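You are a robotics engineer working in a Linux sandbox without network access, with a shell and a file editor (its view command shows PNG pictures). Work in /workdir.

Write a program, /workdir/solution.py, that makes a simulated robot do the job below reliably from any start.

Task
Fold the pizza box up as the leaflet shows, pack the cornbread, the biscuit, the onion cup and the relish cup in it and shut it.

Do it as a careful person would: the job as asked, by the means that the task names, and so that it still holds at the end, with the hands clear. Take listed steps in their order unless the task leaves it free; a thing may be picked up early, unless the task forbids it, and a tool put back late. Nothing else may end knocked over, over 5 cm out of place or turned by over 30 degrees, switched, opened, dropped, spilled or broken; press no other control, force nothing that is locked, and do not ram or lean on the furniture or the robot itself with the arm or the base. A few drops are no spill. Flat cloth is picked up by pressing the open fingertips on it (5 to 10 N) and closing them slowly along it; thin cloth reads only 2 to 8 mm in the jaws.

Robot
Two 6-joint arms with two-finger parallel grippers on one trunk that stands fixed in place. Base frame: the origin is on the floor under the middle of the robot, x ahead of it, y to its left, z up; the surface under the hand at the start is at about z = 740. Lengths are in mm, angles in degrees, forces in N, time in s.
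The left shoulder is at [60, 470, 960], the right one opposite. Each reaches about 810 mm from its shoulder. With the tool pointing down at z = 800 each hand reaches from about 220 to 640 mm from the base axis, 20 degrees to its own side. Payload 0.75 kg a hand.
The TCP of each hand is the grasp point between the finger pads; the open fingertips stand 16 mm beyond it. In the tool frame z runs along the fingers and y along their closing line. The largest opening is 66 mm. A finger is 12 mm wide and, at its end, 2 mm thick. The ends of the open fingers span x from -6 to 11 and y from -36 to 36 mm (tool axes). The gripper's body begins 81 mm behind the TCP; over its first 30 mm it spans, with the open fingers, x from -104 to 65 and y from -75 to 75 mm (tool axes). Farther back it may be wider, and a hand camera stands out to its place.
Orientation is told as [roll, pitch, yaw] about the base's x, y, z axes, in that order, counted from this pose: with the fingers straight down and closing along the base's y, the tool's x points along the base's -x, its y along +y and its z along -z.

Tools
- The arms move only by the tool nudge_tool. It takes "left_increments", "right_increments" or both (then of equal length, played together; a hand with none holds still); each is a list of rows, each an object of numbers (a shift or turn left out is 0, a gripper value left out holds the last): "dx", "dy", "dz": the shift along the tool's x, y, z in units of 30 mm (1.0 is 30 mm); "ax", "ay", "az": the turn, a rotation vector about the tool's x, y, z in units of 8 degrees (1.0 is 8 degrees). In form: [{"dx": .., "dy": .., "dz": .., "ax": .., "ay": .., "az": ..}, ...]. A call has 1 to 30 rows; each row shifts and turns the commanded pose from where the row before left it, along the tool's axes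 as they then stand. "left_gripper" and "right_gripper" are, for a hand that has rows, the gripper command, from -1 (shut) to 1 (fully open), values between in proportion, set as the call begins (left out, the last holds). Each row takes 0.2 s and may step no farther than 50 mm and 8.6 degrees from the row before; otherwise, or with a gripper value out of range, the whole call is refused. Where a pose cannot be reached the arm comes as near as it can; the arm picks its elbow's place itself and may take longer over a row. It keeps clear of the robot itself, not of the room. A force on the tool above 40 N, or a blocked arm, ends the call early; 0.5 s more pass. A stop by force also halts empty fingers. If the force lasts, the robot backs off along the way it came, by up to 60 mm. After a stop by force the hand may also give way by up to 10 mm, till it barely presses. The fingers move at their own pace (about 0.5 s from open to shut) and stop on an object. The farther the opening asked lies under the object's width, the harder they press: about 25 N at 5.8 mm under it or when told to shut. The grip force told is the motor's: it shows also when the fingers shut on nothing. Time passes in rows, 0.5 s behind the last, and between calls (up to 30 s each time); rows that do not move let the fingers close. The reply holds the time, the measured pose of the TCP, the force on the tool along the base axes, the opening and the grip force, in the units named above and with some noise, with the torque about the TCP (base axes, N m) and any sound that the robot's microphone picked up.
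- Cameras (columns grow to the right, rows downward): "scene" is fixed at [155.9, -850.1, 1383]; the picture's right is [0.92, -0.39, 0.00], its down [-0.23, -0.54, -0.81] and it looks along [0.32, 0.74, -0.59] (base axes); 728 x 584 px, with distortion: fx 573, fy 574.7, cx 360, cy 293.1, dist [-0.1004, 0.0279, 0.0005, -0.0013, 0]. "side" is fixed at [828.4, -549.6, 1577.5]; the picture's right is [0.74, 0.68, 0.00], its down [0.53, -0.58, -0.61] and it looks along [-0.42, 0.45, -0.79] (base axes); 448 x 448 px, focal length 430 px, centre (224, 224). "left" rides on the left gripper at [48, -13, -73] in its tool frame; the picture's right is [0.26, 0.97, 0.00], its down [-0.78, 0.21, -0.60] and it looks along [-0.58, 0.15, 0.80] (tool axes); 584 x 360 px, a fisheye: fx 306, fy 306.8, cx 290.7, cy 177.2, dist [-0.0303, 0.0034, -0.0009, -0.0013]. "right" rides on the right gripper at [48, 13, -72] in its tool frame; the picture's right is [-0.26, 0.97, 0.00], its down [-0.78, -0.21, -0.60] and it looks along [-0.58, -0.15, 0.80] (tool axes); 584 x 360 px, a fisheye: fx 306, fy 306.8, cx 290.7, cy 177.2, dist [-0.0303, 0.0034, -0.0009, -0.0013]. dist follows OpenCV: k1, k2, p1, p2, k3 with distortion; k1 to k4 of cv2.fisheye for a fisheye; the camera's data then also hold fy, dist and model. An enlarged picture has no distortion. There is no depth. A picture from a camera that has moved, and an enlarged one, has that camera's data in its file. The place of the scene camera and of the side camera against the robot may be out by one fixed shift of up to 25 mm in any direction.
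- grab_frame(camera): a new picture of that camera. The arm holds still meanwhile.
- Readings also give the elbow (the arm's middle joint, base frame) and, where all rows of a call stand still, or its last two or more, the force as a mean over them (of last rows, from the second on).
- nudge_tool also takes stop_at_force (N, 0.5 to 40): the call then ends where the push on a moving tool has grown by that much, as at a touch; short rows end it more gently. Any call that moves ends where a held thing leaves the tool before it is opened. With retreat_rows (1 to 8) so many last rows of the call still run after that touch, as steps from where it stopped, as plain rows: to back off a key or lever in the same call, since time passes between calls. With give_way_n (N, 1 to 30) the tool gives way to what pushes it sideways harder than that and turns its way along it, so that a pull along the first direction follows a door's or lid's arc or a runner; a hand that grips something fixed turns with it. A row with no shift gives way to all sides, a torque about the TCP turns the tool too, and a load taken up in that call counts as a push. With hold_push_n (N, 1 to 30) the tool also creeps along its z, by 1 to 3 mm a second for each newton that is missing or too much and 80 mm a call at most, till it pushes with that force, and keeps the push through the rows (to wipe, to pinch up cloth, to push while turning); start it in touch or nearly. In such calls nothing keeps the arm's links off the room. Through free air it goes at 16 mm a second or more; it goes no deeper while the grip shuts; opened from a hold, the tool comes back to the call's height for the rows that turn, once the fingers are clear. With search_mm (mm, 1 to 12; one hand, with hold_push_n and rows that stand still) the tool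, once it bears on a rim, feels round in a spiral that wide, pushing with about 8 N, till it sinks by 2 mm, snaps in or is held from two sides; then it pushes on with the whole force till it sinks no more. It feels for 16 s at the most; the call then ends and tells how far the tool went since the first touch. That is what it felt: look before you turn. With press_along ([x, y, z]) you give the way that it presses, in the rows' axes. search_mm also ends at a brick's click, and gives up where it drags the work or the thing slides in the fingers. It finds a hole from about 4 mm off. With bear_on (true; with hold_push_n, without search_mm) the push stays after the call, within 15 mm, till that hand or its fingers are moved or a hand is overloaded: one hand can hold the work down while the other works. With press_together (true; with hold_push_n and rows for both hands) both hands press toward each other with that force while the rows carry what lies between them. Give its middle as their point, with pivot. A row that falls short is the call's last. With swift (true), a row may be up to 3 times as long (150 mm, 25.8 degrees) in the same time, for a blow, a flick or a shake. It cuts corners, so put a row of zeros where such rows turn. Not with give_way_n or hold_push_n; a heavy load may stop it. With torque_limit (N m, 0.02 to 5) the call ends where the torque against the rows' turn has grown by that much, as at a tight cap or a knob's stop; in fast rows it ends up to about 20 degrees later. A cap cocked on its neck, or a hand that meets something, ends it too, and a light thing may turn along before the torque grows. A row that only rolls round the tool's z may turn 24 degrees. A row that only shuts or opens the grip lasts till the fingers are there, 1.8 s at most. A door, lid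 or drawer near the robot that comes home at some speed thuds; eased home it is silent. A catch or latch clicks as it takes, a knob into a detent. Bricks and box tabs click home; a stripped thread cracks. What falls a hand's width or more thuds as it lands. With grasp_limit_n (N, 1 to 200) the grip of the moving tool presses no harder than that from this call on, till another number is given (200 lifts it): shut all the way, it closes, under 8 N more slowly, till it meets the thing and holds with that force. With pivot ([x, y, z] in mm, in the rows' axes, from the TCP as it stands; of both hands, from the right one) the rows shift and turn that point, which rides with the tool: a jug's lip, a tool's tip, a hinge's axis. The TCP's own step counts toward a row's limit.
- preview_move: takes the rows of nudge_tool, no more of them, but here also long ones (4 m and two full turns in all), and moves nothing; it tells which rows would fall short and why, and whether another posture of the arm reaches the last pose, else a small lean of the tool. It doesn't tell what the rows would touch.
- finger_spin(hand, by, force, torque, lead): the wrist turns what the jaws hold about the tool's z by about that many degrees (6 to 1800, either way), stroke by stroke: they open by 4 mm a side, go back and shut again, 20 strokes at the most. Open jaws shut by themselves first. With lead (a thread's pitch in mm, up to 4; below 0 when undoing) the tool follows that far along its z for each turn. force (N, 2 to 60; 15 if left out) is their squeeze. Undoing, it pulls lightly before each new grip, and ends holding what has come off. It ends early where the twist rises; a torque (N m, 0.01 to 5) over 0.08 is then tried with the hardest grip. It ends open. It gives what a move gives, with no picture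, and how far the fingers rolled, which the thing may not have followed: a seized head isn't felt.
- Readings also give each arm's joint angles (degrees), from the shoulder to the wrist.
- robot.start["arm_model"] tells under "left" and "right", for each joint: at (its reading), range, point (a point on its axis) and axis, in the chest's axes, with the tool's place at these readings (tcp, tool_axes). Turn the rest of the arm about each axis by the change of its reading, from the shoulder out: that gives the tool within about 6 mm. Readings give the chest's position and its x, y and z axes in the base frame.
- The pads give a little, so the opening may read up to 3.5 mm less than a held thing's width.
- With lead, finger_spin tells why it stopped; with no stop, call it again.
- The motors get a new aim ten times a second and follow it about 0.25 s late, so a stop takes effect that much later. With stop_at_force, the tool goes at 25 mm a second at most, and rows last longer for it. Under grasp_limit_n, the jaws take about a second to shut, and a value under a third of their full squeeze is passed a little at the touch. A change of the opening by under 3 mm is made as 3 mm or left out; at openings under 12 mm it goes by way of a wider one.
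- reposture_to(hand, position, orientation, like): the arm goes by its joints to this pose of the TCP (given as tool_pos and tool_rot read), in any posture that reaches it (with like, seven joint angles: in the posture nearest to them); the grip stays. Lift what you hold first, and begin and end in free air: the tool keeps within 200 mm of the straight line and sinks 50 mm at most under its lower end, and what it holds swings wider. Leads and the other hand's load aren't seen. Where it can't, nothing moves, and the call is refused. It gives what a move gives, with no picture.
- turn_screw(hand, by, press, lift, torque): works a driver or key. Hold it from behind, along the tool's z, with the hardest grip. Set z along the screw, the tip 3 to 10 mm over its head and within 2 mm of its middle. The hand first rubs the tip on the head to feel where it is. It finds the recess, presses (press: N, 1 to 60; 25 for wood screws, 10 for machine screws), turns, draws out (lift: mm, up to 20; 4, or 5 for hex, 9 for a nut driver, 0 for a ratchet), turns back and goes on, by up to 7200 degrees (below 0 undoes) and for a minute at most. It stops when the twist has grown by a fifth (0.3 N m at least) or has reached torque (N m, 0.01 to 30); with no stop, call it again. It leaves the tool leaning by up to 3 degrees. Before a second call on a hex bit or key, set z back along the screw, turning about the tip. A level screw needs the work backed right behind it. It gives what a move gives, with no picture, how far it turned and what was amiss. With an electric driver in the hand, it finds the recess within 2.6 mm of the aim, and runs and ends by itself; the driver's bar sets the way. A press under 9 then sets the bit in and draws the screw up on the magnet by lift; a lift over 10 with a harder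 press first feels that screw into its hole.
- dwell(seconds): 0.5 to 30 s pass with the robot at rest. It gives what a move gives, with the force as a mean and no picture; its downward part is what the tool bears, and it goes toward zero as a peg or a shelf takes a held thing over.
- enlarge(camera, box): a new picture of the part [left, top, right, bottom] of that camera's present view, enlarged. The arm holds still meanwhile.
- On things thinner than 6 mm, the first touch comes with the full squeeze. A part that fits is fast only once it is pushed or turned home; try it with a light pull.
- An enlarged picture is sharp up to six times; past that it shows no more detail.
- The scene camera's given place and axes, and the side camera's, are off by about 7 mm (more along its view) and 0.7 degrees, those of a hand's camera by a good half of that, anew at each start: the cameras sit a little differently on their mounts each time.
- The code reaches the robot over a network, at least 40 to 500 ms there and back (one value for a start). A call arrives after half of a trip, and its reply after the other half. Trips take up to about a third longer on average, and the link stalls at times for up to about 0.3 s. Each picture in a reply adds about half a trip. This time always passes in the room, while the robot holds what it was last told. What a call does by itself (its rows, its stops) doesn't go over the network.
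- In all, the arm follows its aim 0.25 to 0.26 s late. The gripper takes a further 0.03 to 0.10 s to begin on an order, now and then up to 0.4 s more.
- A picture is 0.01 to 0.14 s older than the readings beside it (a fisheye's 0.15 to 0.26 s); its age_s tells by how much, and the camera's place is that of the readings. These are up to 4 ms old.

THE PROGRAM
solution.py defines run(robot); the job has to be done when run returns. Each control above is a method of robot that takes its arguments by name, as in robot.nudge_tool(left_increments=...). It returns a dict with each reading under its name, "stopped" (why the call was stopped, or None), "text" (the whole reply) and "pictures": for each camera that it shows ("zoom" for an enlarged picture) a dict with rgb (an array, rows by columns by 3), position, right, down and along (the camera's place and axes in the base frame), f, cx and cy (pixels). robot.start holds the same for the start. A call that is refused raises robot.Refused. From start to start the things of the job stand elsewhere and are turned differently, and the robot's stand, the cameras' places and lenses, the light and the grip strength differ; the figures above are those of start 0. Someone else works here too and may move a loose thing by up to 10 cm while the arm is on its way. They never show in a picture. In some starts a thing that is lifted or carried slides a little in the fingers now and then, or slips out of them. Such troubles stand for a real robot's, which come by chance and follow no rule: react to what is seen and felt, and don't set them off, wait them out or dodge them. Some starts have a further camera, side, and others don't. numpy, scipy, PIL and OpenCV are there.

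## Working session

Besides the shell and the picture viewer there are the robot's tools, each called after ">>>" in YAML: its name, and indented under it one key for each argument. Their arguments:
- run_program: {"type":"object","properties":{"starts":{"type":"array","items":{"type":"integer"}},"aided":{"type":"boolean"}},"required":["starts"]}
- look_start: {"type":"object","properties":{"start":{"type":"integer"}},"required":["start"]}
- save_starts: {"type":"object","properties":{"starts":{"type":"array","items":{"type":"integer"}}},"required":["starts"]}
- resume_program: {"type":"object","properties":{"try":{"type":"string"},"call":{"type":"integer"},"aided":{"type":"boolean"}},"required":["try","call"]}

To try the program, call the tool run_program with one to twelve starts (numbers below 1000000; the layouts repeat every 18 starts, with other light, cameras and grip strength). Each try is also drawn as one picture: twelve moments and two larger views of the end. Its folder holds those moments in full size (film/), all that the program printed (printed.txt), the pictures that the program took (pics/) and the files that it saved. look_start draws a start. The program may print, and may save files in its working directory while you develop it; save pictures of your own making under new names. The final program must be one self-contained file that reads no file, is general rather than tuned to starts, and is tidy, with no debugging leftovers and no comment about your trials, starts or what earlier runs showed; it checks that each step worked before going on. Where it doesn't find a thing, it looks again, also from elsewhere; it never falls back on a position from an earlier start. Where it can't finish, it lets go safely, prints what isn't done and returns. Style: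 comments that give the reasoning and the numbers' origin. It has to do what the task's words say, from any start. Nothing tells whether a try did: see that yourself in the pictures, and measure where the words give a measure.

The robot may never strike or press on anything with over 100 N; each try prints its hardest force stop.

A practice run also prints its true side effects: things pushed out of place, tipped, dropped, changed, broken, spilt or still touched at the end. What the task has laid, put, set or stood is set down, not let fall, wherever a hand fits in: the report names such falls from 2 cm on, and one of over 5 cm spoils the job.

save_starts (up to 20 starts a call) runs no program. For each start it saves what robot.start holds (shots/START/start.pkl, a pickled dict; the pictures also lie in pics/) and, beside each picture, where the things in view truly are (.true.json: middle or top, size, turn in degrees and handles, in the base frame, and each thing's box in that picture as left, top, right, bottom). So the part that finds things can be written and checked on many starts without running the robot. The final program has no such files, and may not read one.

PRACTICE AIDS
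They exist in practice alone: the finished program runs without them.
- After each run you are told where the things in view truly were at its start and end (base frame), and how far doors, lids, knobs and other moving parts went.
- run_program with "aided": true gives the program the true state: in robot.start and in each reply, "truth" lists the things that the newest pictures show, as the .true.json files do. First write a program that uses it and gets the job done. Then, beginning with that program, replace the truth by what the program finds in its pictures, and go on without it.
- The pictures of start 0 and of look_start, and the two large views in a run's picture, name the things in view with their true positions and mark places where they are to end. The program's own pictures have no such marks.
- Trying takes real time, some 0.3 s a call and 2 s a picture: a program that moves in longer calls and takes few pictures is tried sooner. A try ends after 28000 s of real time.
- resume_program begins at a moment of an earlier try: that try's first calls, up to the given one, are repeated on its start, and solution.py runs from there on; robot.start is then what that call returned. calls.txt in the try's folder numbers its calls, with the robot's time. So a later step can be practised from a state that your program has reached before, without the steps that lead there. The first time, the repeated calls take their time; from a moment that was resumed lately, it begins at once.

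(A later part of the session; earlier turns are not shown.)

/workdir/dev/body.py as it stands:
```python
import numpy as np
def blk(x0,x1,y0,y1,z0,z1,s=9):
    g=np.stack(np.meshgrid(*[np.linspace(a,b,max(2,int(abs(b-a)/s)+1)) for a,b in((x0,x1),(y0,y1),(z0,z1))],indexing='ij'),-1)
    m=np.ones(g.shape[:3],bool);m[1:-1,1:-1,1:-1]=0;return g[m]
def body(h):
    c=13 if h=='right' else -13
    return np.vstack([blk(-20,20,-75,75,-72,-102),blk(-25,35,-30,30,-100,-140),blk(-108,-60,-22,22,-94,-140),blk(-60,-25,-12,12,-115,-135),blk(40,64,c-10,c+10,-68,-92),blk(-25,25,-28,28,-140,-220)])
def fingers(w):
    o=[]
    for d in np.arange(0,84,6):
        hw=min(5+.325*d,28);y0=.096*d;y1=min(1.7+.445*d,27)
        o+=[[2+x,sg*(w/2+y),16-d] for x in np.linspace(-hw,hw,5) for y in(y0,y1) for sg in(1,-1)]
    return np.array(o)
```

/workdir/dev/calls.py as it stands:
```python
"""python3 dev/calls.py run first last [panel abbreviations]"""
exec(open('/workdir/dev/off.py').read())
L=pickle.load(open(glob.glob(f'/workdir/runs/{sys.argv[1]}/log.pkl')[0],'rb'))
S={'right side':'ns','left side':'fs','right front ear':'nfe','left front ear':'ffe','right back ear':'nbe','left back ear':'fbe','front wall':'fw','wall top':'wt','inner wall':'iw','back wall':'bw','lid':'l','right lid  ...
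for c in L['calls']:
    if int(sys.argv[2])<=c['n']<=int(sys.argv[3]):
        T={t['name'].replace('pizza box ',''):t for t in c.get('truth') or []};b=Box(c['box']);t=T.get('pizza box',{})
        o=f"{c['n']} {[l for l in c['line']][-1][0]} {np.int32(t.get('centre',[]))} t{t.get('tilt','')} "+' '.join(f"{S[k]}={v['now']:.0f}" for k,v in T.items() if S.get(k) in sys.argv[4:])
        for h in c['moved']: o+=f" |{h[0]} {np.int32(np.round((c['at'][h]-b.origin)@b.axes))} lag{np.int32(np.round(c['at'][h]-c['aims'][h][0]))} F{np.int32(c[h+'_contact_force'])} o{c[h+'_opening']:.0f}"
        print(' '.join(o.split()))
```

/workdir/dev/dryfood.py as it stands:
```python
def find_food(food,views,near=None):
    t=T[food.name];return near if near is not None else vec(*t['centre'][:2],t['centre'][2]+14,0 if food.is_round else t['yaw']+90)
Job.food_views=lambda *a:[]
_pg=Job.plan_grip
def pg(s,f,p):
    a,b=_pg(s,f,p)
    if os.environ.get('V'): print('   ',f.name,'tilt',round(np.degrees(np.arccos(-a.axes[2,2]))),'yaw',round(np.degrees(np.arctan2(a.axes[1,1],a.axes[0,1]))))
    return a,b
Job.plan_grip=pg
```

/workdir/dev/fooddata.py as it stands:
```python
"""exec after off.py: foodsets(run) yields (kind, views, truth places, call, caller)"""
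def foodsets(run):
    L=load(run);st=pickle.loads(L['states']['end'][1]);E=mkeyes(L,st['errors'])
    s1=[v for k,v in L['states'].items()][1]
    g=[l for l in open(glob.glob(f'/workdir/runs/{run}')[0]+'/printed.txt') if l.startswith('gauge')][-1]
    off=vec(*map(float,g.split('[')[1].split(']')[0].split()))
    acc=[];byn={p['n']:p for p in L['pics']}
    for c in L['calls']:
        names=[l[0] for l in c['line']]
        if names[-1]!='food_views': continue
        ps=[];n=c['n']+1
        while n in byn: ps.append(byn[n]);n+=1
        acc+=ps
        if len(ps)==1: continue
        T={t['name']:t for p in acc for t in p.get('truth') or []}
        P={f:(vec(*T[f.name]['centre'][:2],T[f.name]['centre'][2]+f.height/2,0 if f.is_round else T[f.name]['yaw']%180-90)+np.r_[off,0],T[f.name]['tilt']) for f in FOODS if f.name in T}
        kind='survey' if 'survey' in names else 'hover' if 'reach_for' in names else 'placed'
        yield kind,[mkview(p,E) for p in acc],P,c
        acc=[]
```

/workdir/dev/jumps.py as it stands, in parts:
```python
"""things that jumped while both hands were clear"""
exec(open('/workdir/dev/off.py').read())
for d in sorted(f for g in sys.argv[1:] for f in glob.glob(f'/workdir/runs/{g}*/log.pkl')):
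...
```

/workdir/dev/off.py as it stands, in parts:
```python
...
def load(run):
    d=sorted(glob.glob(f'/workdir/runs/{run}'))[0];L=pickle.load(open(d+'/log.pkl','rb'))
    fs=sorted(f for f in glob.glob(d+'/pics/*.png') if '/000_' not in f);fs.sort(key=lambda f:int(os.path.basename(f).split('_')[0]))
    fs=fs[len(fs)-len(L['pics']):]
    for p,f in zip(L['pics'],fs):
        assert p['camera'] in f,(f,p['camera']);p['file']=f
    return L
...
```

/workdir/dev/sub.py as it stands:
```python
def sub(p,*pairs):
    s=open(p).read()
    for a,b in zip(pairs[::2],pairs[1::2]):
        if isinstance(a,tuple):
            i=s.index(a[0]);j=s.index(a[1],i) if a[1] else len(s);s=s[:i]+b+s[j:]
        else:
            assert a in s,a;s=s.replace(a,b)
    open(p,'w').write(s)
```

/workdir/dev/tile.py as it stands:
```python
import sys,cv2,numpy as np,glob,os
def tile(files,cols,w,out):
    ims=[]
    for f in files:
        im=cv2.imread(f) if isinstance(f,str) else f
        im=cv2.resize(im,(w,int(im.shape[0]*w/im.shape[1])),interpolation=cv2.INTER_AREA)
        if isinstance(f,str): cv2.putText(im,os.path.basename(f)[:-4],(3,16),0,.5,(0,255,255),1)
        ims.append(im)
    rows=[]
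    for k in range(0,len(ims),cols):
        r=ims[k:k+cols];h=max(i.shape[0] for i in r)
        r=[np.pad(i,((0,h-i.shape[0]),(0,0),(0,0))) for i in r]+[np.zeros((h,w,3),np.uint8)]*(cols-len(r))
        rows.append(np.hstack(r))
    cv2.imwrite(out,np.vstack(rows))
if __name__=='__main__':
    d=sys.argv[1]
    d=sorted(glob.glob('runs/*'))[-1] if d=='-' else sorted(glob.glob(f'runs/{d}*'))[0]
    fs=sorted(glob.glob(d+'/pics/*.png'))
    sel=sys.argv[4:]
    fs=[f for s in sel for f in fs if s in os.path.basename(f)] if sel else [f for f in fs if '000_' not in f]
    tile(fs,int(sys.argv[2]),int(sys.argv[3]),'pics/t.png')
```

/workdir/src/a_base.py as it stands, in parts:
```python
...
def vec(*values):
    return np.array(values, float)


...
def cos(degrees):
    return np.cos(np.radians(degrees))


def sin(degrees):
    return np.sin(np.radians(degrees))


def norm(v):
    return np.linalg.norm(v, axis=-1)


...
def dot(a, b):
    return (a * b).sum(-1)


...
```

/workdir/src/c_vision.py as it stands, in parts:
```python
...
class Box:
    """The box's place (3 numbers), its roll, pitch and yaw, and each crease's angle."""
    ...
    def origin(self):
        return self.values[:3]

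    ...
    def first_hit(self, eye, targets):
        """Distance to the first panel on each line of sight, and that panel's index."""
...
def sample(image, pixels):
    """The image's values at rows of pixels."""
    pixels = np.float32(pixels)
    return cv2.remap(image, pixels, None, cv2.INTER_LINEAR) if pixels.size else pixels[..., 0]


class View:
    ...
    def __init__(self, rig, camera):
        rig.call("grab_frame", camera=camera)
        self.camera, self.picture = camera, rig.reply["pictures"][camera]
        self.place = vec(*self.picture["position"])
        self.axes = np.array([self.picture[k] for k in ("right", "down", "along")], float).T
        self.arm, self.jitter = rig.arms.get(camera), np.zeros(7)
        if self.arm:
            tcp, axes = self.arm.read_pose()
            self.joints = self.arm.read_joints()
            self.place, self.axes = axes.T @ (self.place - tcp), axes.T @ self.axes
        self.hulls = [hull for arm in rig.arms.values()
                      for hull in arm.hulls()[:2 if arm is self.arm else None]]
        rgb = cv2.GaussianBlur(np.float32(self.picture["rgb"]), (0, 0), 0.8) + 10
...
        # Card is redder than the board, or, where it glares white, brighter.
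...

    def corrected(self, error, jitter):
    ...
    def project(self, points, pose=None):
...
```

View /workdir/pics/t.png

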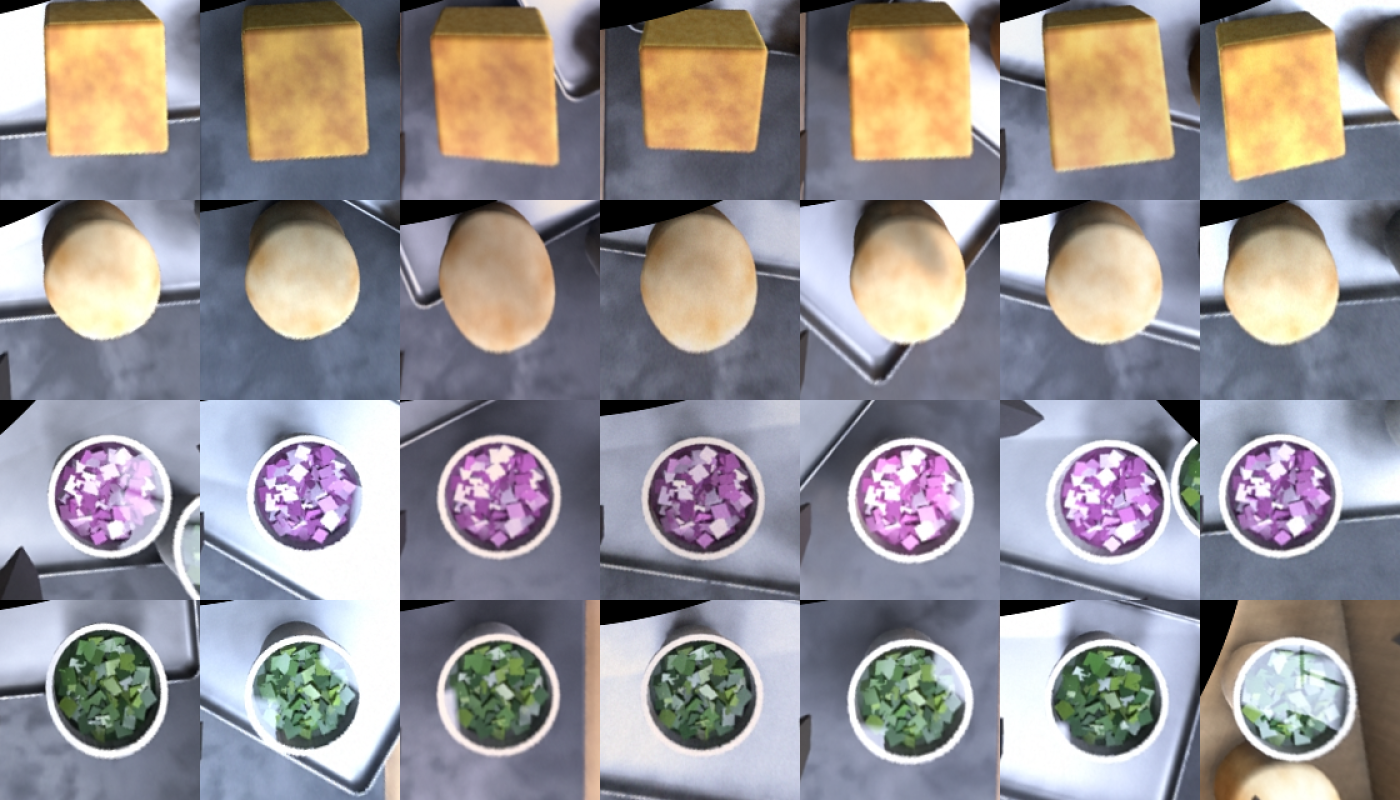

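```bash
cd /workdir && cat > src/d_food.py <<'E'


# -------------------------------------------------------------------- food

# Sizes, profiles and tints are as measured in the pictures.  A profile lists rings
# round the food as (inset, depth under its top).  A tint is the mean and the spread
# of log(red / blue) and of log(purple / green); glare bleaches both.  The slots (box
# axes) leave room for the fingers between the foods, and for the lid's flaps.
Food = namedtuple("Food", "name length width height is_round profile tint slot")
CUP_RIM = ((1.5, 0),)
FOODS = (Food("cornbread", 55, 50, 28, False, ((0.3, 1), (0.3, 27)),
              ((0.75, -0.17), (0.35, 0.07)), (-34, -40)),
         Food("biscuit", 52, 52, 27, True, ((6, 2), (2.5, 5), (0.7, 10), (0.7, 21), (3, 26)),
              ((0.25, -0.03), (0.22, 0.04)), (33, -40)),
         Food("onion cup", 49, 49, 28, True, CUP_RIM, ((-0.05, 0.24), (0.16, 0.12)), (-33, 28)),
         Food("relish cup", 49, 49, 28, True, CUP_RIM, ((-0.03, -0.2), (0.16, 0.12)), (33, 28)))


def top_rim(food, count=48):
    """Points round the food's top, from its middle, and the way out at each."""
    angles = (np.arange(count) + 0.5) * 360 / count
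    out = np.c_[cos(angles), sin(angles), 0 * angles]
    half = vec(food.width, food.length, 0) / 2
    if food.is_round:
        return out * half, out
    square = out / np.abs(out).max(1)[:, None]
    return square * half, np.trunc(square * 1.001)


def food_merit(food, views, box, poses, margin, count):
    """How well the pictures show the food at each pose (its top's middle, its yaw and
    two tilts): 1 for a clear edge within `margin` mm all round and the right tint."""
    axes = Rotation.from_euler("zyx", poses[:, 3:], degrees=True).as_matrix()
    rim, out = (np.einsum("nij,kj->nki", axes, part) for part in top_rim(food, count))
    middle, up = poses[:, None, :3], axes[:, None, :, 2]
    inset, depth = np.array(food.profile, float).T
    edge, tint, seen = 0, 0, 0
    for view in views:
        # Of the rings, the outline is the one that lies farthest out from this camera.
        sight = view.pose[0] - middle - rim
        ring = np.argmax((dot(sight, out) / dot(sight, up))[..., None] * depth - inset, -1)
        points = middle + rim - out * inset[ring, None] - up * depth[ring, None]
        pixels = view.project(points)
        across = view.project(points + out * margin) - pixels
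        if food.profile == CUP_RIM:  # a white line, 3 mm wide
            across *= 1 + 1.5 / margin
            clarity = sum(np.tanh((sample(view.shade, pixels) - sample(view.shade, pixels + d))
                                  / 0.3) for d in (across, -across)) / 2
        else:
            step = sample(view.colour, pixels - across) - sample(view.colour, pixels + across)
            clarity = np.tanh(np.abs(step.mean(-1)) / 0.8 + np.abs(step @ (1, 0, -1)) / 0.3)
        # Near cameras count for more, and none where the box is in the way.
        distance = norm(poses[:, :3] - view.pose[0])
        weight = (box.first_hit(view.pose[0], poses[:, :3])[0] > distance) * np.minimum(
            2, view.picture["f"] / distance)
        weight = weight[:, None] * sample(view.clear, pixels) / count
        inside = sample(view.colour, (pixels + view.project(middle)) / 2)
        edge += dot(weight, clarity)
        tint += (weight[..., None] * inside).sum(1) @ np.array([(1, 0, -1), (0.5, -1, 0.5)]).T
        seen += weight.sum(1)
    odd = norm((tint / (seen[:, None] + 1e-6) - food.tint[0]) / food.tint[1])
    return edge / (seen + 0.4) - 0.06 * odd ** 2 - 0.03 * (norm(poses[:, 4:]) / 15) ** 2


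def find_food(food, views, box, near=None):
    """The middle of the food's top and its yaw, sought near a place or all over the
    table; None if it is not to be seen."""
    def refine(pose, spread, margins):
        """Try poses at random, and draw them together round the best tenth."""
        scatter = np.diag(np.square(spread))
        for margin in margins:
            poses = dice.multivariate_normal(pose, scatter, 300)
            merits = food_merit(food, views, box, poses, margin, 32)
            best = np.argsort(-merits)[:30]
            pose, scatter = poses[best].mean(0), 0.25 * scatter + np.cov(poses[best].T)
        return merits[best].mean(), pose

    dice, is_square = np.random.default_rng(0), not food.is_round
    if near is None:
        ranges, z, yaws = np.s_[200:720:6, -260:480:6], box.origin[2] + 33, range(-90, 0, 22)
    else:
        x, y, z, yaw = near
        ranges, yaws = np.s_[x - 21:x + 22:3, y - 21:y + 22:3], (yaw - 15, yaw, yaw + 15)
    poses = np.array([(*place, z, yaw, 0, 0) for place in np.mgrid[ranges].reshape(2, -1).T
                      for yaw in (yaws if is_square else [0])])
    merits = np.concatenate([food_merit(food, views, box, part, 4, 16)
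                             for part in np.array_split(poses, 1 + len(poses) // 3000)])
    finds = []
    for _ in range(3):
        pose = poses[merits.argmax()]
        merits[norm(poses[:, :2] - pose[:2]) < (25 if near is None else 8)] = -np.inf
        for quarter in range(1 + is_square):  # which side is the longer shows only close up
            finds.append(refine(pose + (0, 0, 0, 90 * quarter, 0, 0), (3, 3, 3, 8 * is_square, 7, 7),
                                (4, 3, 3, 2, 2, 1.5, 1.2, 1, 1, 1)))
    merit, pose = max(finds, key=lambda find: find[0])
    find_food.last = sorted([round(f[0], 2) for f in finds])[::-1], pose  # DEV
    return pose[:4] if merit > 0.3 else None
E
python3 - <<'E'
exec(open('/workdir/dev/sub.py').read())
sub('/workdir/src/c_vision.py','''        self.shade = np.log(rgb.mean(-1))
        # Card is redder than the board, or, where it glares white, brighter.
        self.kraft = np.log(rgb[..., 0]) - 0.7 * np.log(rgb[..., 2])
''','''        self.colour, self.shade = np.log(rgb), np.log(rgb.mean(-1))
        # Card is redder than the board, or, where it glares white, brighter.
        self.kraft = self.colour[..., 0] - 0.7 * self.colour[..., 2]
''')
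E
cat > dev/foodtest.py <<'E'
"""python3 dev/foodtest.py runglob kinds [v]"""
exec(open('/workdir/dev/off.py').read());exec(open('/workdir/dev/fooddata.py').read())
R={};rg=np.random.default_rng(1);t0=time.time()
for d in sorted(glob.glob('/workdir/runs/'+sys.argv[1])):
    r=d.split('/')[-1]
    for kind,V,P,c in foodsets(r):
        if kind not in sys.argv[2]: continue
        if 'noside' in sys.argv: V=[v for v in V if v.camera!='side']
        box=Box(c['box'])
        for f,(p,t) in P.items():
            near=None
            if kind!='survey':
                if norm((c['at']['left']-p[:3])[:2])>20: continue
                near=p+rg.normal(size=4)*(4,4,2,4)
            q=find_food(f,V,box,near);m,pose=find_food.last;e=pose[:4]-p;e[3]=(e[3]+90)%180-90
            R.setdefault((kind,f.name),[]).append(np.r_[e,norm(pose[4:])-t,m[0]])
            if q is None or np.any(np.abs(e)>(3,4,5,8)): print(r,c['n'],kind,f.name,e,'tilt',t,pose[4:],m[:3])
            if near is not None and 'neg' in sys.argv:
                g=FOODS[(FOODS.index(f)+rg.integers(1,4))%4];find_food(g,V,box,near);R.setdefault(('wrong',g.name),[]).append(np.r_[[0]*5,find_food.last[0][0]])
                a=rg.uniform(0,360);find_food(f,V,box,near+(55*cos(a),55*sin(a),0,0));R.setdefault(('away',f.name),[]).append(np.r_[[0]*5,find_food.last[0][0]*(norm((find_food.last[1][:4]-p)[:2])>8)])
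for k,v in sorted(R.items()):
    v=np.array(v);print(k,len(v),'med',np.median(v,0)[:5],'sd',1.5*np.median(np.abs(v-np.median(v,0)),0)[:5],'merit %.2f %.2f %.2f'%tuple(np.percentile(v[:,5],[0,50,100])))
print('time',round(time.time()-t0))
E
export OMP_NUM_THREADS=1; python3 dev/foodtest.py '06[01]*' hover,placed neg > /tmp/a.txt 2>&1 & OMP_NUM_THREADS=1 python3 dev/foodtest.py '06[01]*' survey; wait; cat /tmp/a.txt
```

```text
060_start13 75 survey cornbread [ 3.2  1.1 -1.7 -0.5] tilt 0 [-1.6  2. ] [np.float64(0.54), np.float64(0.41), np.float64(0.32)]
060_start13 75 survey biscuit [ 4.8  3.   0.  -0. ] tilt 0 [-1.8 -6.4] [np.float64(0.41), np.float64(0.23), np.float64(0.2)]
060_start13 75 survey onion cup [ 4.8  1.2 -1.3 -0. ] tilt 0 [-3.  -1.6] [np.float64(0.51), np.float64(0.02), np.float64(0.01)]
060_start13 75 survey relish cup [ 3.5  3.2 -1.8  0. ] tilt 12 [ -4.4 -12.3] [np.float64(0.57), np.float64(0.05), np.float64(-0.08)]
060_start13 180 survey biscuit [ 1.4  4.9  0.  -0. ] tilt 0 [-0.1 -6.8] [np.float64(0.23), np.float64(0.22), np.float64(0.19)]
060_start15 181 survey cornbread [-0.   1.2  1.  -1.2] tilt 0 [-0.7  1.1] [np.float64(0.25), np.float64(0.24), np.float64(0.21)]
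060_start15 181 survey biscuit [-0.8  3.2  0.5 -0. ] tilt 0 [ 0.9 -6.8] [np.float64(0.3), np.float64(0.21), np.float64(0.2)]
060_start16 75 survey cornbread [ 4.8  1.4 -0.7  0.3] tilt 0 [-0.3 -1.5] [np.float64(0.7), np.float64(0.67), np.float64(0.48)]
060_start16 75 survey biscuit [ 3.4  0.2  2.7 -0. ] tilt 0 [-3.5 -1. ] [np.float64(0.47), np.float64(0.17), np.float64(0.16)]
060_start16 75 survey onion cup [ 5.5  2.6 -2.5 -0. ] tilt 16 [  3.2 -10.6] [np.float64(0.39), np.float64(-0.08), np.float64(-0.09)]
060_start16 75 survey relish cup [ 4.  -0.8 -2.5  0. ] tilt 0 [-4.2 -0.3] [np.float64(0.3), np.float64(-0.09), np.float64(-0.11)]
060_start16 144 survey cornbread [ -2.7   8.9   4.2 -87.5] tilt 0 [ -4.2 -12.3] [np.float64(0.36), np.float64(0.36), np.float64(0.24)]
060_start16 144 survey biscuit [ 0.3  2.8 -1.9 -0. ] tilt 0 [ 0.5 -6.9] [np.float64(0.3), np.float64(0.16), np.float64(0.16)]
060_start16 144 survey onion cup [ 4.1  0.7 -1.5 -0. ] tilt 0 [-2.  -3.2] [np.float64(0.23), np.float64(0.05), np.float64(-0.09)]
060_start16 144 survey relish cup [ 3.8 -0.9 -2.4 -0. ] tilt 0 [-4.6  0.5] [np.float64(0.29), np.float64(-0.05), np.float64(-0.11)]
060_start16 204 survey cornbread [ -2.6   8.    5.8 -88.1] tilt 0 [-3.9 -7.6] [np.float64(0.32), np.float64(0.32), np.float64(0.31)]
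060_start16 204 survey biscuit [-78.8  45.9   2.8   0. ] tilt 0 [2.8 2. ] [np.float64(0.25), np.float64(0.2), np.float64(0.15)]
060_start2 181 survey biscuit [-75.   50.7  11.1  -0. ] tilt 0 [-0.7 -4.8] [np.float64(0.23), np.float64(0.21), np.float64(0.2)]
060_start2 181 survey onion cup [ 1.  -1.7 -1.6 -0. ] tilt 0 [ 1.2 -3.4] [np.float64(0.29), np.float64(-0.04), np.float64(-0.1)]
060_start3 180 survey cornbread [-0.5 -0.9 -1.2  0.7] tilt 0 [-2.1  1.5] [np.float64(0.27), np.float64(0.21), np.float64(0.17)]
060_start3 180 survey biscuit [-80.8  35.8  -9.8  -0. ] tilt 0 [-0.1  2.1] [np.float64(0.19), np.float64(0.18), np.float64(0.17)]
060_start5 75 survey cornbread [-6.  -4.5 -0.8  1.7] tilt 8 [6.1 0.2] [np.float64(0.75), np.float64(0.54), np.float64(0.4)]
060_start5 75 survey biscuit [-8.2 -1.1  1.6  0. ] tilt 0 [-0.8 -3.8] [np.float64(0.46), np.float64(0.2), np.float64(0.17)]
060_start5 75 survey onion cup [-7.8 -0.5 -2.1 -0. ] tilt 0 [-3.  -1.7] [np.float64(0.49), np.float64(-0.03), np.float64(-0.13)]
060_start5 75 survey relish cup [-7.8  1.  -2.4 -0. ] tilt 0 [-2.4 -0.5] [np.float64(0.34), np.float64(-0.08), np.float64(-0.09)]
060_start5 181 survey cornbread [ 1.6 -4.2 -0.9  0.9] tilt 0 [ 1.3 -0.4] [np.float64(0.44), np.float64(0.41), np.float64(0.27)]
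060_start5 181 survey biscuit [0.9 0.8 1.1 0. ] tilt 0 [-1.4 -7.5] [np.float64(0.27), np.float64(0.18), np.float64(0.16)]
060_start5 181 survey onion cup [-0.3 -4.  -1.5  0. ] tilt 0 [-0.4 -2.3] [np.float64(0.47), np.float64(0.02), np.float64(-0.07)]
060_start6 75 survey cornbread [ 0.3 -4.3 -2.7  0.5] tilt 15 [-3.8 10.3] [np.float64(0.66), np.float64(0.58), np.float64(0.35)]
060_start6 167 survey biscuit [0.4 5.4 1.3 0. ] tilt 0 [-2.3 -7.2] [np.float64(0.31), np.float64(0.17), np.float64(0.17)]
060_start6 204 survey biscuit [0.3 6.  2.6 0. ] tilt 0 [-1.8 -5.6] [np.float64(0.26), np.float64(0.23), np.float64(0.15)]
060_start9 75 survey cornbread [ 3.7  0.9 -2.6  0. ] tilt 0 [-2.3 -1.3] [np.float64(0.73), np.float64(0.59), np.float64(0.27)]
060_start9 75 survey biscuit [4.4 1.9 0.3 0. ] tilt 0 [-0.1 -4.2] [np.float64(0.57), np.float64(0.29), np.float64(0.2)]
060_start9 75 survey onion cup [ 4.7  2.2 -2.5 -0. ] tilt 10 [-0.6 -9. ] [np.float64(0.43), np.float64(-0.12), np.float64(-0.14)]
060_start9 75 survey relish cup [ 4.  -1.8 -2.1  0. ] tilt 0 [-1.3 -4.6] [np.float64(0.26), np.float64(-0.04), np.float64(-0.09)]
060_start9 181 survey biscuit [-85.8 338.2  -7.3   0. ] tilt 0 [-3. -1.] [np.float64(0.27), np.float64(0.23), np.float64(0.21)]
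061_start1 508 survey cornbread [ 3.1 -0.1 -1.7 -0.2] tilt 0 [ 0.1 -0.7] [np.float64(0.48), np.float64(0.36), np.float64(0.28)]
061_start1 508 survey biscuit [5.2 2.3 1.5 0. ] tilt 0 [ 0.3 -4.1] [np.float64(0.32), np.float64(0.23), np.float64(0.18)]
061_start1 508 survey onion cup [ 3.6 -0.8 -0.4  0. ] tilt 0 [-0.4 -2.3] [np.float64(0.51), np.float64(-0.07), np.float64(-0.12)]
061_start1 508 survey relish cup [ 3.2 -0.7 -0.9  0. ] tilt 0 [-4.1 -2.9] [np.float64(0.45), np.float64(-0.12), np.float64(-0.13)]
061_start12 511 survey biscuit [ 3.7  2.   1.  -0. ] tilt 0 [ 3.4 -2.6] [np.float64(0.34), np.float64(0.21), np.float64(0.19)]
061_start4 583 survey biscuit [ 0.6  2.9 -0.5  0. ] tilt 0 [-0.7 -5.5] [np.float64(0.25), np.float64(0.24), np.float64(0.22)]
061_start4 583 survey relish cup [ 2.9 -0.   4.   0. ] tilt 0 [ 2.5 -1.1] [np.float64(0.25), np.float64(0.13), np.float64(-0.12)]
061_start5 510 survey cornbread [-7.  -4.3 -0.9  2. ] tilt 8 [ 5.6 -1.5] [np.float64(0.76), np.float64(0.56), np.float64(0.4)]
061_start5 510 survey biscuit [-8.1 -0.8  1.4 -0. ] tilt 0 [-2.2 -6.4] [np.float64(0.49), np.float64(0.22), np.float64(0.19)]
061_start5 510 survey onion cup [-8.3  0.1 -2.3 -0. ] tilt 0 [-3.  -1.3] [np.float64(0.51), np.float64(-0.05), np.float64(-0.07)]
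061_start5 510 survey relish cup [-8.4  1.7 -2.2  0. ] tilt 0 [-2.5 -0.3] [np.float64(0.36), np.float64(-0.09), np.float64(-0.09)]
061_start7 510 survey cornbread [-6.2 -0.3 -3.1  1.1] tilt 0 [-1.  -4.5] [np.float64(0.53), np.float64(0.48), np.float64(0.27)]
061_start7 510 survey biscuit [-4.6  0.9 -2.6 -0. ] tilt 0 [-0.1 -5.3] [np.float64(0.46), np.float64(0.21), np.float64(0.18)]
061_start7 510 survey onion cup [-5.9  3.8 -3.9 -0. ] tilt 12 [ -7.6 -11.9] [np.float64(0.45), np.float64(-0.16), np.float64(-0.18)]
061_start7 510 survey relish cup [-4.6  2.3 -3.6  0. ] tilt 0 [-3.1 -1.6] [np.float64(0.43), np.float64(-0.04), np.float64(-0.09)]
061_start7 594 survey onion cup [-6.8  1.2 -3.2  0. ] tilt 0 [-2.6 -3.1] [np.float64(0.34), np.float64(-0.19), np.float64(-0.21)]
061_start7 594 survey relish cup [-4.5  2.1 -3.5  0. ] tilt 0 [-3.1 -1.6] [np.float64(0.42), np.float64(-0.09), np.float64(-0.11)]
('survey', 'biscuit') 25 med [ 0.4  2.3  1.  -0.   5.6] sd [1.8 2.6 2.3 0.  2. ] merit 0.19 0.34 0.57
('survey', 'cornbread') 25 med [ 0.5  0.5 -0.9 -0.1  1.6] sd [2.9 2.1 1.3 0.8 2.6] merit 0.25 0.48 0.76
('survey', 'onion cup') 25 med [ 0.8 -0.3 -2.3 -0.   3.4] sd [1.4 2.  1.2 0.  0.8] merit 0.23 0.46 0.56
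('survey', 'relish cup') 25 med [ 1.  -0.6 -2.2  0.   3.5] sd [2.  1.  1.3 0.  0.9] merit 0.25 0.41 0.57
time 211
060_start13 81 hover cornbread [ 3.1  1.3 -2.4 -0.3] tilt 0 [-1.1  1.1] [np.float64(0.72), np.float64(0.72), np.float64(0.72)]
060_start13 104 hover biscuit [ 2.7  4.7  1.2 -0. ] tilt 0 [-1.1 -4.3] [np.float64(0.71), np.float64(0.71), np.float64(0.71)]
060_start13 118 placed biscuit [ 0.   3.4 -0.1  0. ] tilt 0 [ 0.6 -2.5] [np.float64(0.28), np.float64(0.27), np.float64(0.16)]
060_start13 127 hover onion cup [ 4.1  1.4 -0.5  0. ] tilt 0 [ 0.3 -1.9] [np.float64(0.7), np.float64(0.21), np.float64(0.11)]
060_start15 81 hover cornbread [ 3.7  1.5 -0.8 -0.9] tilt 7 [ 3.3 -6.1] [np.float64(0.77), np.float64(0.77), np.float64(0.77)]
060_start15 127 hover onion cup [ 3.2 -0.4  1.6  0. ] tilt 0 [-1.5 -1.5] [np.float64(0.62), np.float64(0.15), np.float64(0.13)]
060_start16 150 hover onion cup [ 3.4  0.6 -2.   0. ] tilt 0 [-0.2 -2.6] [np.float64(0.4), np.float64(0.39), np.float64(0.08)]
060_start2 118 placed biscuit [-0.1  2.9 -1.9  0. ] tilt 0 [-2.  -3.2] [np.float64(0.23), np.float64(0.16), np.float64(0.16)]
060_start2 150 hover relish cup [ 0.8  5.1 -0.8  0. ] tilt 17 [  5.6 -16.9] [np.float64(0.6), np.float64(0.6), np.float64(0.08)]
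060_start5 81 hover cornbread [-5.2 -4.4 -1.7  2.8] tilt 8 [5.6 1.2] [np.float64(0.72), np.float64(0.72), np.float64(0.72)]
060_start5 104 hover biscuit [-7.3  0.6  0.7  0. ] tilt 0 [-0.5  0.3] [np.float64(0.62), np.float64(0.62), np.float64(0.62)]
060_start5 127 hover onion cup [-7.1  0.7 -1.  -0. ] tilt 0 [-0.6 -3.3] [np.float64(0.64), np.float64(0.2), np.float64(0.09)]
060_start5 150 hover relish cup [-7.4  3.2 -0.9  0. ] tilt 0 [-0.8 -3. ] [np.float64(0.57), np.float64(0.57), np.float64(0.14)]
060_start6 118 placed biscuit [-1.1  4.2 -1.3  0. ] tilt 0 [-4.8 -5.7] [np.float64(0.37), np.float64(0.32), np.float64(0.25)]
060_start9 81 hover cornbread [ 3.4 -1.4 -3.1  0.2] tilt 0 [-0.5 -0.1] [np.float64(0.73), np.float64(0.73), np.float64(0.73)]
060_start9 118 placed biscuit [-1.3  4.   0.7 -0. ] tilt 0 [-2.1 -0.5] [np.float64(0.24), np.float64(0.19), np.float64(0.18)]
060_start9 150 hover relish cup [ 3.1 -0.5 -1.3 -0. ] tilt 0 [-0.9 -0.7] [np.float64(0.5), np.float64(0.5), np.float64(0.03)]
061_start1 514 hover cornbread [ 4.4  2.  -1.4 -1.3] tilt 0 [ 1.  -2.6] [np.float64(0.74), np.float64(0.74), np.float64(0.74)]
061_start1 542 hover biscuit [4.  4.7 1.7 0. ] tilt 4 [-1.6 -5.9] [np.float64(0.66), np.float64(0.66), np.float64(0.66)]
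061_start1 570 hover onion cup [ 3.9  0.1 -1.2 -0. ] tilt 0 [-3.2 -7.4] [np.float64(0.6), np.float64(0.59), np.float64(0.08)]
061_start1 598 hover relish cup [ 3.7 -0.3 -0.7  0. ] tilt 0 [-2.4 -6.1] [np.float64(0.6), np.float64(0.06), np.float64(0.05)]
061_start15 512 hover cornbread [ 3.8  1.3 -1.3 -1. ] tilt 7 [ 3.1 -6.2] [np.float64(0.75), np.float64(0.75), np.float64(0.75)]
061_start15 568 hover onion cup [ 3.7 -0.3  0.9 -0. ] tilt 0 [-0.5 -2.6] [np.float64(0.62), np.float64(0.18), np.float64(0.17)]
061_start15 596 hover relish cup [12.4 10.4  2.5  0. ] tilt 0 [  4.7 -11.3] [np.float64(0.17), np.float64(0.14), np.float64(0.08)]
061_start4 673 hover relish cup [-4.5  2.5 -1.9 -0. ] tilt 0 [-2.8 -1.6] [np.float64(0.62), np.float64(0.09), np.float64(0.08)]
061_start5 516 hover cornbread [-6.1 -3.8 -1.8  2.1] tilt 8 [ 5.2 -0.1] [np.float64(0.76), np.float64(0.76), np.float64(0.76)]
061_start5 530 placed cornbread [ 1.3 -4.9 -1.4  1.8] tilt 0 [0.3 1.2] [np.float64(0.63), np.float64(0.62), np.float64(0.62)]
061_start5 544 hover biscuit [-6.9  0.1  0.5  0. ] tilt 0 [-1.2 -1.7] [np.float64(0.62), np.float64(0.62), np.float64(0.62)]
061_start5 572 hover onion cup [-7.5  1.5 -0.4  0. ] tilt 0 [ 1.4 -4.1] [np.float64(0.63), np.float64(0.09), np.float64(0.06)]
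061_start5 586 placed onion cup [-0.3 -4.6 -0.7  0. ] tilt 0 [-2.1 -1. ] [np.float64(0.62), np.float64(0.1), np.float64(0.06)]
061_start5 600 hover relish cup [-8.1  2.9 -1.  -0. ] tilt 0 [-0.9 -3. ] [np.float64(0.55), np.float64(0.55), np.float64(0.18)]
061_start7 516 hover cornbread [-6.2 -3.1 -3.2  1.1] tilt 0 [-1.3 -0.7] [np.float64(0.72), np.float64(0.72), np.float64(0.72)]
061_start7 544 hover biscuit [-6.6  0.3  0.6  0. ] tilt 0 [ 0.  -0.1] [np.float64(0.64), np.float64(0.64), np.float64(0.63)]
061_start7 600 hover onion cup [-8.3  1.9  0.6  0. ] tilt 0 [-0.6 -0.5] [np.float64(0.46), np.float64(0.1), np.float64(0.08)]
061_start7 614 placed onion cup [-3.4 -2.6  0.3  0. ] tilt 0 [-2.2 -3. ] [np.float64(0.61), np.float64(0.1), np.float64(0.1)]
061_start7 628 hover relish cup [-6.2  2.3 -1.8  0. ] tilt 0 [-1.4 -0.4] [np.float64(0.68), np.float64(0.67), np.float64(0.09)]
('away', 'biscuit') 28 med [0. 0. 0. 0. 0.] sd [0. 0. 0. 0. 0.] merit 0.00 0.15 0.48
('away', 'cornbread') 28 med [0. 0. 0. 0. 0.] sd [0. 0. 0. 0. 0.] merit 0.00 0.33 0.50
('away', 'onion cup') 28 med [0. 0. 0. 0. 0.] sd [0. 0. 0. 0. 0.] merit -0.48 0.06 0.20
('away', 'relish cup') 30 med [0. 0. 0. 0. 0.] sd [0. 0. 0. 0. 0.] merit -0.18 0.04 0.19
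('hover', 'biscuit') 14 med [0.6 1.9 1.2 0.  1.7] sd [3.  2.1 0.6 0.  0.9] merit 0.58 0.64 0.77
('hover', 'cornbread') 14 med [ 1.6 -1.3 -1.9 -0.2  0.2] sd [3.2 2.9 0.8 1.1 2.4] merit 0.66 0.72 0.77
('hover', 'onion cup') 14 med [ 0.8  1.1 -0.5  0.   2.4] sd [4.1 1.2 1.2 0.  1.3] merit 0.40 0.62 0.75
('hover', 'relish cup') 15 med [ 1.   1.6 -1.3 -0.   3. ] sd [2.7 2.5 0.9 0.  0.9] merit 0.17 0.60 0.69
('placed', 'biscuit') 14 med [-0.   2.4 -1.   0.   4.2] sd [1.6 1.4 1.5 0.  2.3] merit 0.23 0.37 0.54
('placed', 'cornbread') 14 med [ 0.   0.6 -1.9 -0.3  1.9] sd [1.6 2.5 1.1 1.  1.6] merit 0.42 0.58 0.69
('placed', 'onion cup') 14 med [ 0.1  0.6 -0.4  0.   2.9] sd [1.1 1.9 0.9 0.  1.5] merit 0.48 0.61 0.74
('placed', 'relish cup') 15 med [ 0.3  0.7 -0.9  0.   2.7] sd [1.  0.9 0.8 0.  1.2] merit 0.53 0.64 0.75
('wrong', 'biscuit') 31 med [0. 0. 0. 0. 0.] sd [0. 0. 0. 0. 0.] merit -0.15 0.20 0.36
('wrong', 'cornbread') 23 med [0. 0. 0. 0. 0.] sd [0. 0. 0. 0. 0.] merit -0.78 0.06 0.28
('wrong', 'onion cup') 34 med [0. 0. 0. 0. 0.] sd [0. 0. 0. 0. 0.] merit -0.32 -0.12 0.08
('wrong', 'relish cup') 26 med [0. 0. 0. 0. 0.] sd [0. 0. 0. 0. 0.] merit -0.31 -0.11 0.07
time 210
```

```bash
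cd /workdir && python3 - <<'E'
exec(open('/workdir/dev/sub.py').read())
sub('/workdir/src/d_food.py','''        across = view.project(points + out * margin) - pixels
        if food.profile == CUP_RIM:  # a white line, 3 mm wide
            across *= 1 + 1.5 / margin
            clarity = sum(np.tanh((sample(view.shade, pixels) - sample(view.shade, pixels + d))
                                  / 0.3) for d in (across, -across)) / 2
        else:
            step = sample(view.colour, pixels - across) - sample(view.colour, pixels + across)
            clarity = np.tanh(np.abs(step.mean(-1)) / 0.8 + np.abs(step @ (1, 0, -1)) / 0.3)
''','''        across, along = (view.project(points + way) - pixels for way in (out, np.cross(up, out)))
        if food.profile == CUP_RIM:
            clarity = white_line(view, pixels, across, margin)
        else:  # an outline changes the colour across it, and not along it
            across, along = (colour_step(view, pixels, way * margin) for way in (across, along))
            clarity = (across - 1.5 * along) / (across + along + 0.1)
''','''def food_merit(''','''def white_line(view, pixels, across, margin):
    """How clearly a cup's white rim, 3 mm wide, passes near each pixel (-1 to 1)."""
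    def shade(mm):
        return sample(view.shade, pixels + across * mm)

    line = np.maximum(shade((margin - 1) / 2), shade((1 - margin) / 2))
    return sum(np.tanh((line - shade(side * (margin + 1.5))) / 0.2) for side in (-1, 1)) / 2


def colour_step(view, pixels, way):
    step = sample(view.colour, pixels - way) - sample(view.colour, pixels + way)
    return np.abs(step.mean(-1)) + 3 * np.abs(step[..., 0] - step[..., 2])


def food_merit(''','round(f[0], 2)','round(float(f[0]), 2)')
sub('/workdir/dev/foodtest.py',"if q is None or np.any(np.abs(e)>(3,4,5,8))","if kind=='survey': R.setdefault(('second',f.name),[]).append(np.r_[[0]*5,m[1+(not f.is_round)]])\n            if q is None or np.any(np.abs(e)>(9,7,5,8))",
"print(k,len(v),'med',np.median(v,0)[:5],'sd',1.5*np.median(np.abs(v-np.median(v,0)),0)[:5],","print(*k,*(np.median(v,0)[:4],1.5*np.median(np.abs(v-np.median(v,0)),0)[:4])*bool(v[0,0]),")
E
cat > dev/ft.sh <<'E'
export OMP_NUM_THREADS=1; python3 /workdir/dev/foodtest.py "$1" hover,placed neg $2 > /tmp/a.txt 2>&1 & python3 /workdir/dev/foodtest.py "$1" survey $2 | tail -22; wait; tail -26 /tmp/a.txt
E
sh dev/ft.sh '06[01]*'
```

```text
060_start13 180 survey biscuit [ 1.1 -8.1  4.7 -0. ] tilt 0 [-1.8  9.4] [0.13, 0.1, 0.1]
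060_start15 181 survey biscuit [-1.1  1.5 -0.7  0. ] tilt 0 [-0.3 -3.6] [0.28, 0.17, 0.11]
060_start16 204 survey biscuit [ 1.1 -5.  10.4 -0. ] tilt 0 [-2.9 12. ] [0.18, 0.12, 0.12]
060_start2 181 survey biscuit [ 2.8 -0.   0.5  0. ] tilt 0 [ 2.6 -2.5] [0.19, 0.14, 0.1]
060_start3 180 survey biscuit [-0.1 -0.1 -2.9 -0. ] tilt 0 [-1.2  0.4] [0.23, 0.1, 0.07]
060_start5 181 survey biscuit [1.5 0.3 1.3 0. ] tilt 0 [-3.  -2.7] [0.28, 0.17, 0.11]
060_start6 204 survey biscuit [-1.8 -3.5 -1.3  0. ] tilt 0 [-7.8  3.9] [0.22, 0.16, 0.09]
060_start9 181 survey biscuit [-3.2 -0.3 -0.1 -0. ] tilt 0 [-8.9  2.4] [0.16, 0.1, 0.08]
061_start1 508 survey biscuit [ 5.2  1.2 -0.4  0. ] tilt 0 [1.4 0.8] [0.29, 0.05, 0.02]
061_start4 583 survey cornbread [ 0.8  1.7 -1.9  0.3] tilt 0 [ 0.7 -3.2] [0.29, 0.22, -0.1]
061_start4 583 survey biscuit [ 0.3  0.2 -4.6  0. ] tilt 0 [-0.2 -1.9] [0.26, 0.04, 0.04]
second biscuit merit 0.04 0.12 0.20
second cornbread merit -0.18 0.21 0.54
second onion cup merit -0.14 0.00 0.31
second relish cup merit -0.07 0.00 0.18
survey biscuit [ 0.8  0.2  0.3 -0. ] [1.7 1.5 1.5 0. ] merit 0.13 0.36 0.51
survey cornbread [ 0.6 -0.4 -0.7  0.1] [1.6 2.2 1.5 0.8] merit 0.29 0.52 0.69
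survey onion cup [ 0.7 -0.3 -2.4  0. ] [1.3 1.8 0.8 0. ] merit 0.36 0.55 0.64
survey relish cup [ 1.  -0.6 -2.1 -0. ] [1.7 1.  1.5 0. ] merit 0.31 0.48 0.63
time 276
060_start13 118 placed biscuit [ 1.6  0.3 -2.3 -0. ] tilt 0 [ 1.9 -2. ] [0.26, 0.24, 0.21]
060_start3 118 placed biscuit [-2.3  1.1 -1.2  0. ] tilt 0 [-8.3  1.9] [0.29, 0.28, 0.21]
060_start9 118 placed biscuit [ 2.3 -1.8 -2.2 -0. ] tilt 0 [0.8 1.5] [0.25, 0.24, 0.22]
061_start15 526 placed cornbread [  2.8 -12.1 -14.9 -89.1] tilt 0 [-2.3 -3.4] [0.5, 0.49, 0.49]
away biscuit merit -0.28 0.03 0.43
away cornbread merit -0.13 0.21 0.42
away onion cup merit -0.48 0.07 0.23
away relish cup merit -0.06 0.06 0.25
hover biscuit [1.1 1.5 0.8 0. ] [2.5 3.1 1.9 0. ] merit 0.47 0.53 0.59
hover cornbread [ 1.8 -1.1 -2.4  0. ] [3.4 2.2 0.7 0.7] merit 0.55 0.64 0.69
hover onion cup [ 0.9  0.9 -0.9  0. ] [4.2 1.1 1.5 0. ] merit 0.43 0.68 0.78
hover relish cup [ 1.   1.  -1.5  0. ] [2.2 2.1 1.1 0. ] merit 0.49 0.65 0.73
placed biscuit [0.7 2.3 0.7 0. ] [2.2 2.5 2.7 0. ] merit 0.25 0.36 0.47
placed cornbread [ 0.1  0.2 -1.3  0.1] [1.3 2.3 1.2 1.2] merit 0.48 0.58 0.64
placed onion cup [-0.1  0.5 -0.6  0. ] [1.2 2.  1.  0. ] merit 0.53 0.67 0.79
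placed relish cup [ 0.4  0.4 -1.1 -0. ] [1.  0.9 0.6 0. ] merit 0.59 0.70 0.79
wrong biscuit merit -0.36 -0.01 0.19
wrong cornbread merit -0.90 -0.08 0.15
wrong onion cup merit -0.34 -0.08 0.07
wrong relish cup merit -0.29 -0.08 0.18
time 266
```

```bash
cd /workdir && python3 dev/calls.py 061_start5 369 371; python3 - <<'E'
import pickle
L=pickle.load(open('/workdir/runs/061_start5/log.pkl','rb'))
c=[c for c in L['calls'] if c['n']==370][0];print(c['line'],c['right_joint angles'],[k['right_joint angles'] for k in L['calls'] if k['n']==369],L['looks'][0]['errors']['right'][6:12].round(1))
print(open('/workdir/runs/061_start5/solution.py').read().split('\n')[c['line'][-1][1]-1])
import glob,numpy as np
R={}
for f in glob.glob('/workdir/runs/061*/log.pkl')+glob.glob('/workdir/runs/058*/log.pkl'):
    for k,(n,s) in pickle.load(open(f,'rb'))['states'].items(): R.setdefault(k,[]).append(pickle.loads(s)['box'][[0,1,5]])
for k,v in R.items(): print(k,np.min(v,0).round(),np.max(v,0).round())
E
cat dev/dry2.py
```

```text
369 bend_lid_flap [382 -99 808] t35 |r [ -1 -334 18] lag[-1 1 -2] F[5 2 1] o40
370 bend_lid_flap [382 -99 809] t35 |r [ -2 -358 148] lag[-2 -6 -6] F[-7 -6 -7] o40
371 bend_lid_flaps [ 387 -118 753] t0 |l [-24 95 22] lag[1 2 0] F[-5 11 5] o8
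[('do', 1574), ('bend_lid_flaps', 1245), ('bend_lid_flap', 1283)] [37.7, 14.0, 0.0, 56.5, -23.4, 125.6, 27.8] [[30.7, 4.4, 0.0, 92.6, -21.5, 98.0, 30.2]] [ 0.1  0.1  0.1  2.9 -3.5  1.4]
            right.move(at(first, flip, 90, 50))
find the blank [ 425. -110.    0.] [ 425. -110.    0.]
start the sides [ 409. -165.   -2.] [500. -36.   2.]
lay the lid flat [ 369. -198.   -2.] [ 402. -189.    3.]
slide the box into reach [ 388. -210.   -1.] [ 396. -199.    1.]
raise the far side [ 369. -203.   -2.] [ 402. -190.    2.]
raise the near side [ 388. -208.   -1.] [ 396. -196.    1.]
fold in the near back ear [ 388. -210.   -1.] [ 396. -199.    1.]
fold in the far back ear [ 386. -211.   -2.] [ 395. -200.   -0.]
fold in the near front ear [ 386. -212.   -3.] [ 396. -200.    0.]
fold in the far front ear [ 387. -215.   -3.] [ 401. -201.    1.]
crease the front wall [ 384. -218.   -4.] [ 396. -204.   -0.]
roll the inner wall into its slots [ 384. -123.   -1.] [ 398. -119.    0.]
bend up the lid's flaps [ 379. -119.   -2.] [ 396. -114.    0.]
set the far wing upright [ 377. -122.   -2.] [ 394. -109.    0.]
set the near wing upright [ 375. -129.   -3.] [ 394. -110.    0.]
slide the box to the food [ 377. -133.   -3.] [ 394. -109.    0.]
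crease the back wall [377. -67.  -1.] [391. -58.   0.]
pack the cornbread [374. -69.  -1.] [391. -54.   0.]
pack the biscuit [374. -69.  -1.] [391. -54.   0.]
pack the onion cup [374. -69.  -1.] [391. -54.   0.]
pack the relish cup [374. -69.  -1.] [391. -54.   0.]
shut the lid [374. -69.  -1.] [391. -53.   9.]
end [378. -70.  -1.] [400. -45.   9.]
"""kinematic dry run of src: python3 dev/dry2.py layout [edge]"""
exec(open('/workdir/dev/off.py').read())
import traceback
from body import body,fingers
from scipy.spatial import cKDTree
BODY={h:body(h) for h in SHOULDER}
class Fake:
    class Refused(Exception): pass
    def __init__(s,n):
        s.start=pickle.load(open(f'/workdir/shots/{n}/start.pkl','rb'));s.r=dict(s.start);s.c={};s.q={};s.n=0;s.rows=0;s.t=0;s.last=None
    def nudge_tool(s,**k):
        s.n+=1;s.r=dict(s.r);msg={}
        for h in SHOULDER:
            if h+'_gripper' in k: s.r[h+'_opening']=max(6,33*(k[h+'_gripper']+1))
            if h+'_gripper' in k and k.get('grasp_limit_n',200)<50 and k[h+'_gripper']<0: s.r[h+'_opening']=49
        N=max(len(k.get(h+'_increments',[])) for h in SHOULDER);s.t+=N*.2+1
        for i in range(N):
            Q={}
            for h in SHOULDER:
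                if h+'_increments' in k:
                    row=k[h+'_increments'][i];p,R=s.c[h];d=30*vec(*[row[a] for a in('dx','dy','dz')]);w=8*vec(*[row[a] for a in('ax','ay','az')])
                    if norm(d)>48.9 or norm(w)>8.49: msg['STEP '+h]=i
                    s.c[h]=(p+R@d,R@turn(w))
                q=inverse(h,*s.c[h]);D=np.degrees(q)
                if D[1]>80 or D[2]<8 or D[4]>125 or D[4]<5 or abs(D[5])>174 or abs(D[3])>174: msg['LIMIT '+h]=D.round().astype(int).tolist()
                s.q[h]=np.clip(s.q.get(h,q),q-FRICTION_LAG,q+FRICTION_LAG);p,R=forward(h,s.q[h]+SAG*own_weight(h,q));s.r[h+'_tool_pos']=list(p);s.r[h+'_tool_rot']=list(Rotation.from_matrix(R@np.diag([-1.,1,-1])).as_euler('xyz',degrees=True))
                Q[h]=p+np.vstack([BODY[h],fingers(s.r[h+'_opening'])])@R.T
                if ((Q[h][:,0]<183)&(Q[h][:,2]<834)|(Q[h][:,0]<163)&(Q[h][:,2]<880)).any(): msg['PLATFORM '+h]=i
                if norm(J.rig.arms[h].aim.force)==0 and 'travel' in [f.name for f in traceback.extract_stack()] and h+'_increments' in k:
                    P=J.box.points(*DENSE);d=cKDTree(P).query(Q[h])[0].min()
                    if d<15: msg['BOX '+h]=min(round(d),msg.get('BOX '+h,99))
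            d=cKDTree(Q['left']).query(Q['right'],distance_upper_bound=30)[0].min()
            if d<15: msg['CLOSE']=min(round(d),msg.get('CLOSE',99))
        at=[(f.name,f.lineno) for f in traceback.extract_stack() if hasattr(Job,f.name) and f.name!='do']
        if msg and (at,list(msg))!=s.last: print('  ',s.n,at,msg)
        s.last=(at,list(msg));return s.r
    def dwell(s,seconds): s.n+=1;s.t+=seconds+.5;return s.r
iy,ix=np.nonzero(BLANK_CHART[::12,::12]>=0);DENSE=BLANK_CHART[::12,::12][iy,ix],np.c_[ix*6-200,iy*6-400,0*ix+1.5]
Job.look=lambda s,*a,**k:None
def cal(self):
    for arm in (self.right,self.left): self.stand_back(arm,400)
    for arm in (self.left,self.right):
        for *place,spin,ay,ax in CALIBRATION_POSES[arm.name]: arm.travel(arm.lean(Aim(WORK_MIDDLE+place,turn(Y,ay)@turn(UP,spin)@DOWN),X,ax))
        self.stand_back(arm,400)
    self.box.values[:2]=T['pizza box']['centre'][:2];self.board_edge=vec(0,self.box.values[0]-170)
Job.calibrate=cal;Job.wait_until=lambda *a:None
if os.path.exists('/workdir/dev/dryfood.py'): exec(open('/workdir/dev/dryfood.py').read())
TRIES=1
for n in sys.argv[1:]:
    T=truth(n);F=Fake(n);J=Job(F);F.c={h:a.sent for h,a in J.rig.arms.items()};J.rig.clicks=2;print('layout',n)
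    for step in J.plan():
        try: J.do(step)
        except StepFailed as e: print('FAIL',step.name,e)
    print('calls',F.n,'time',round(F.t))
```

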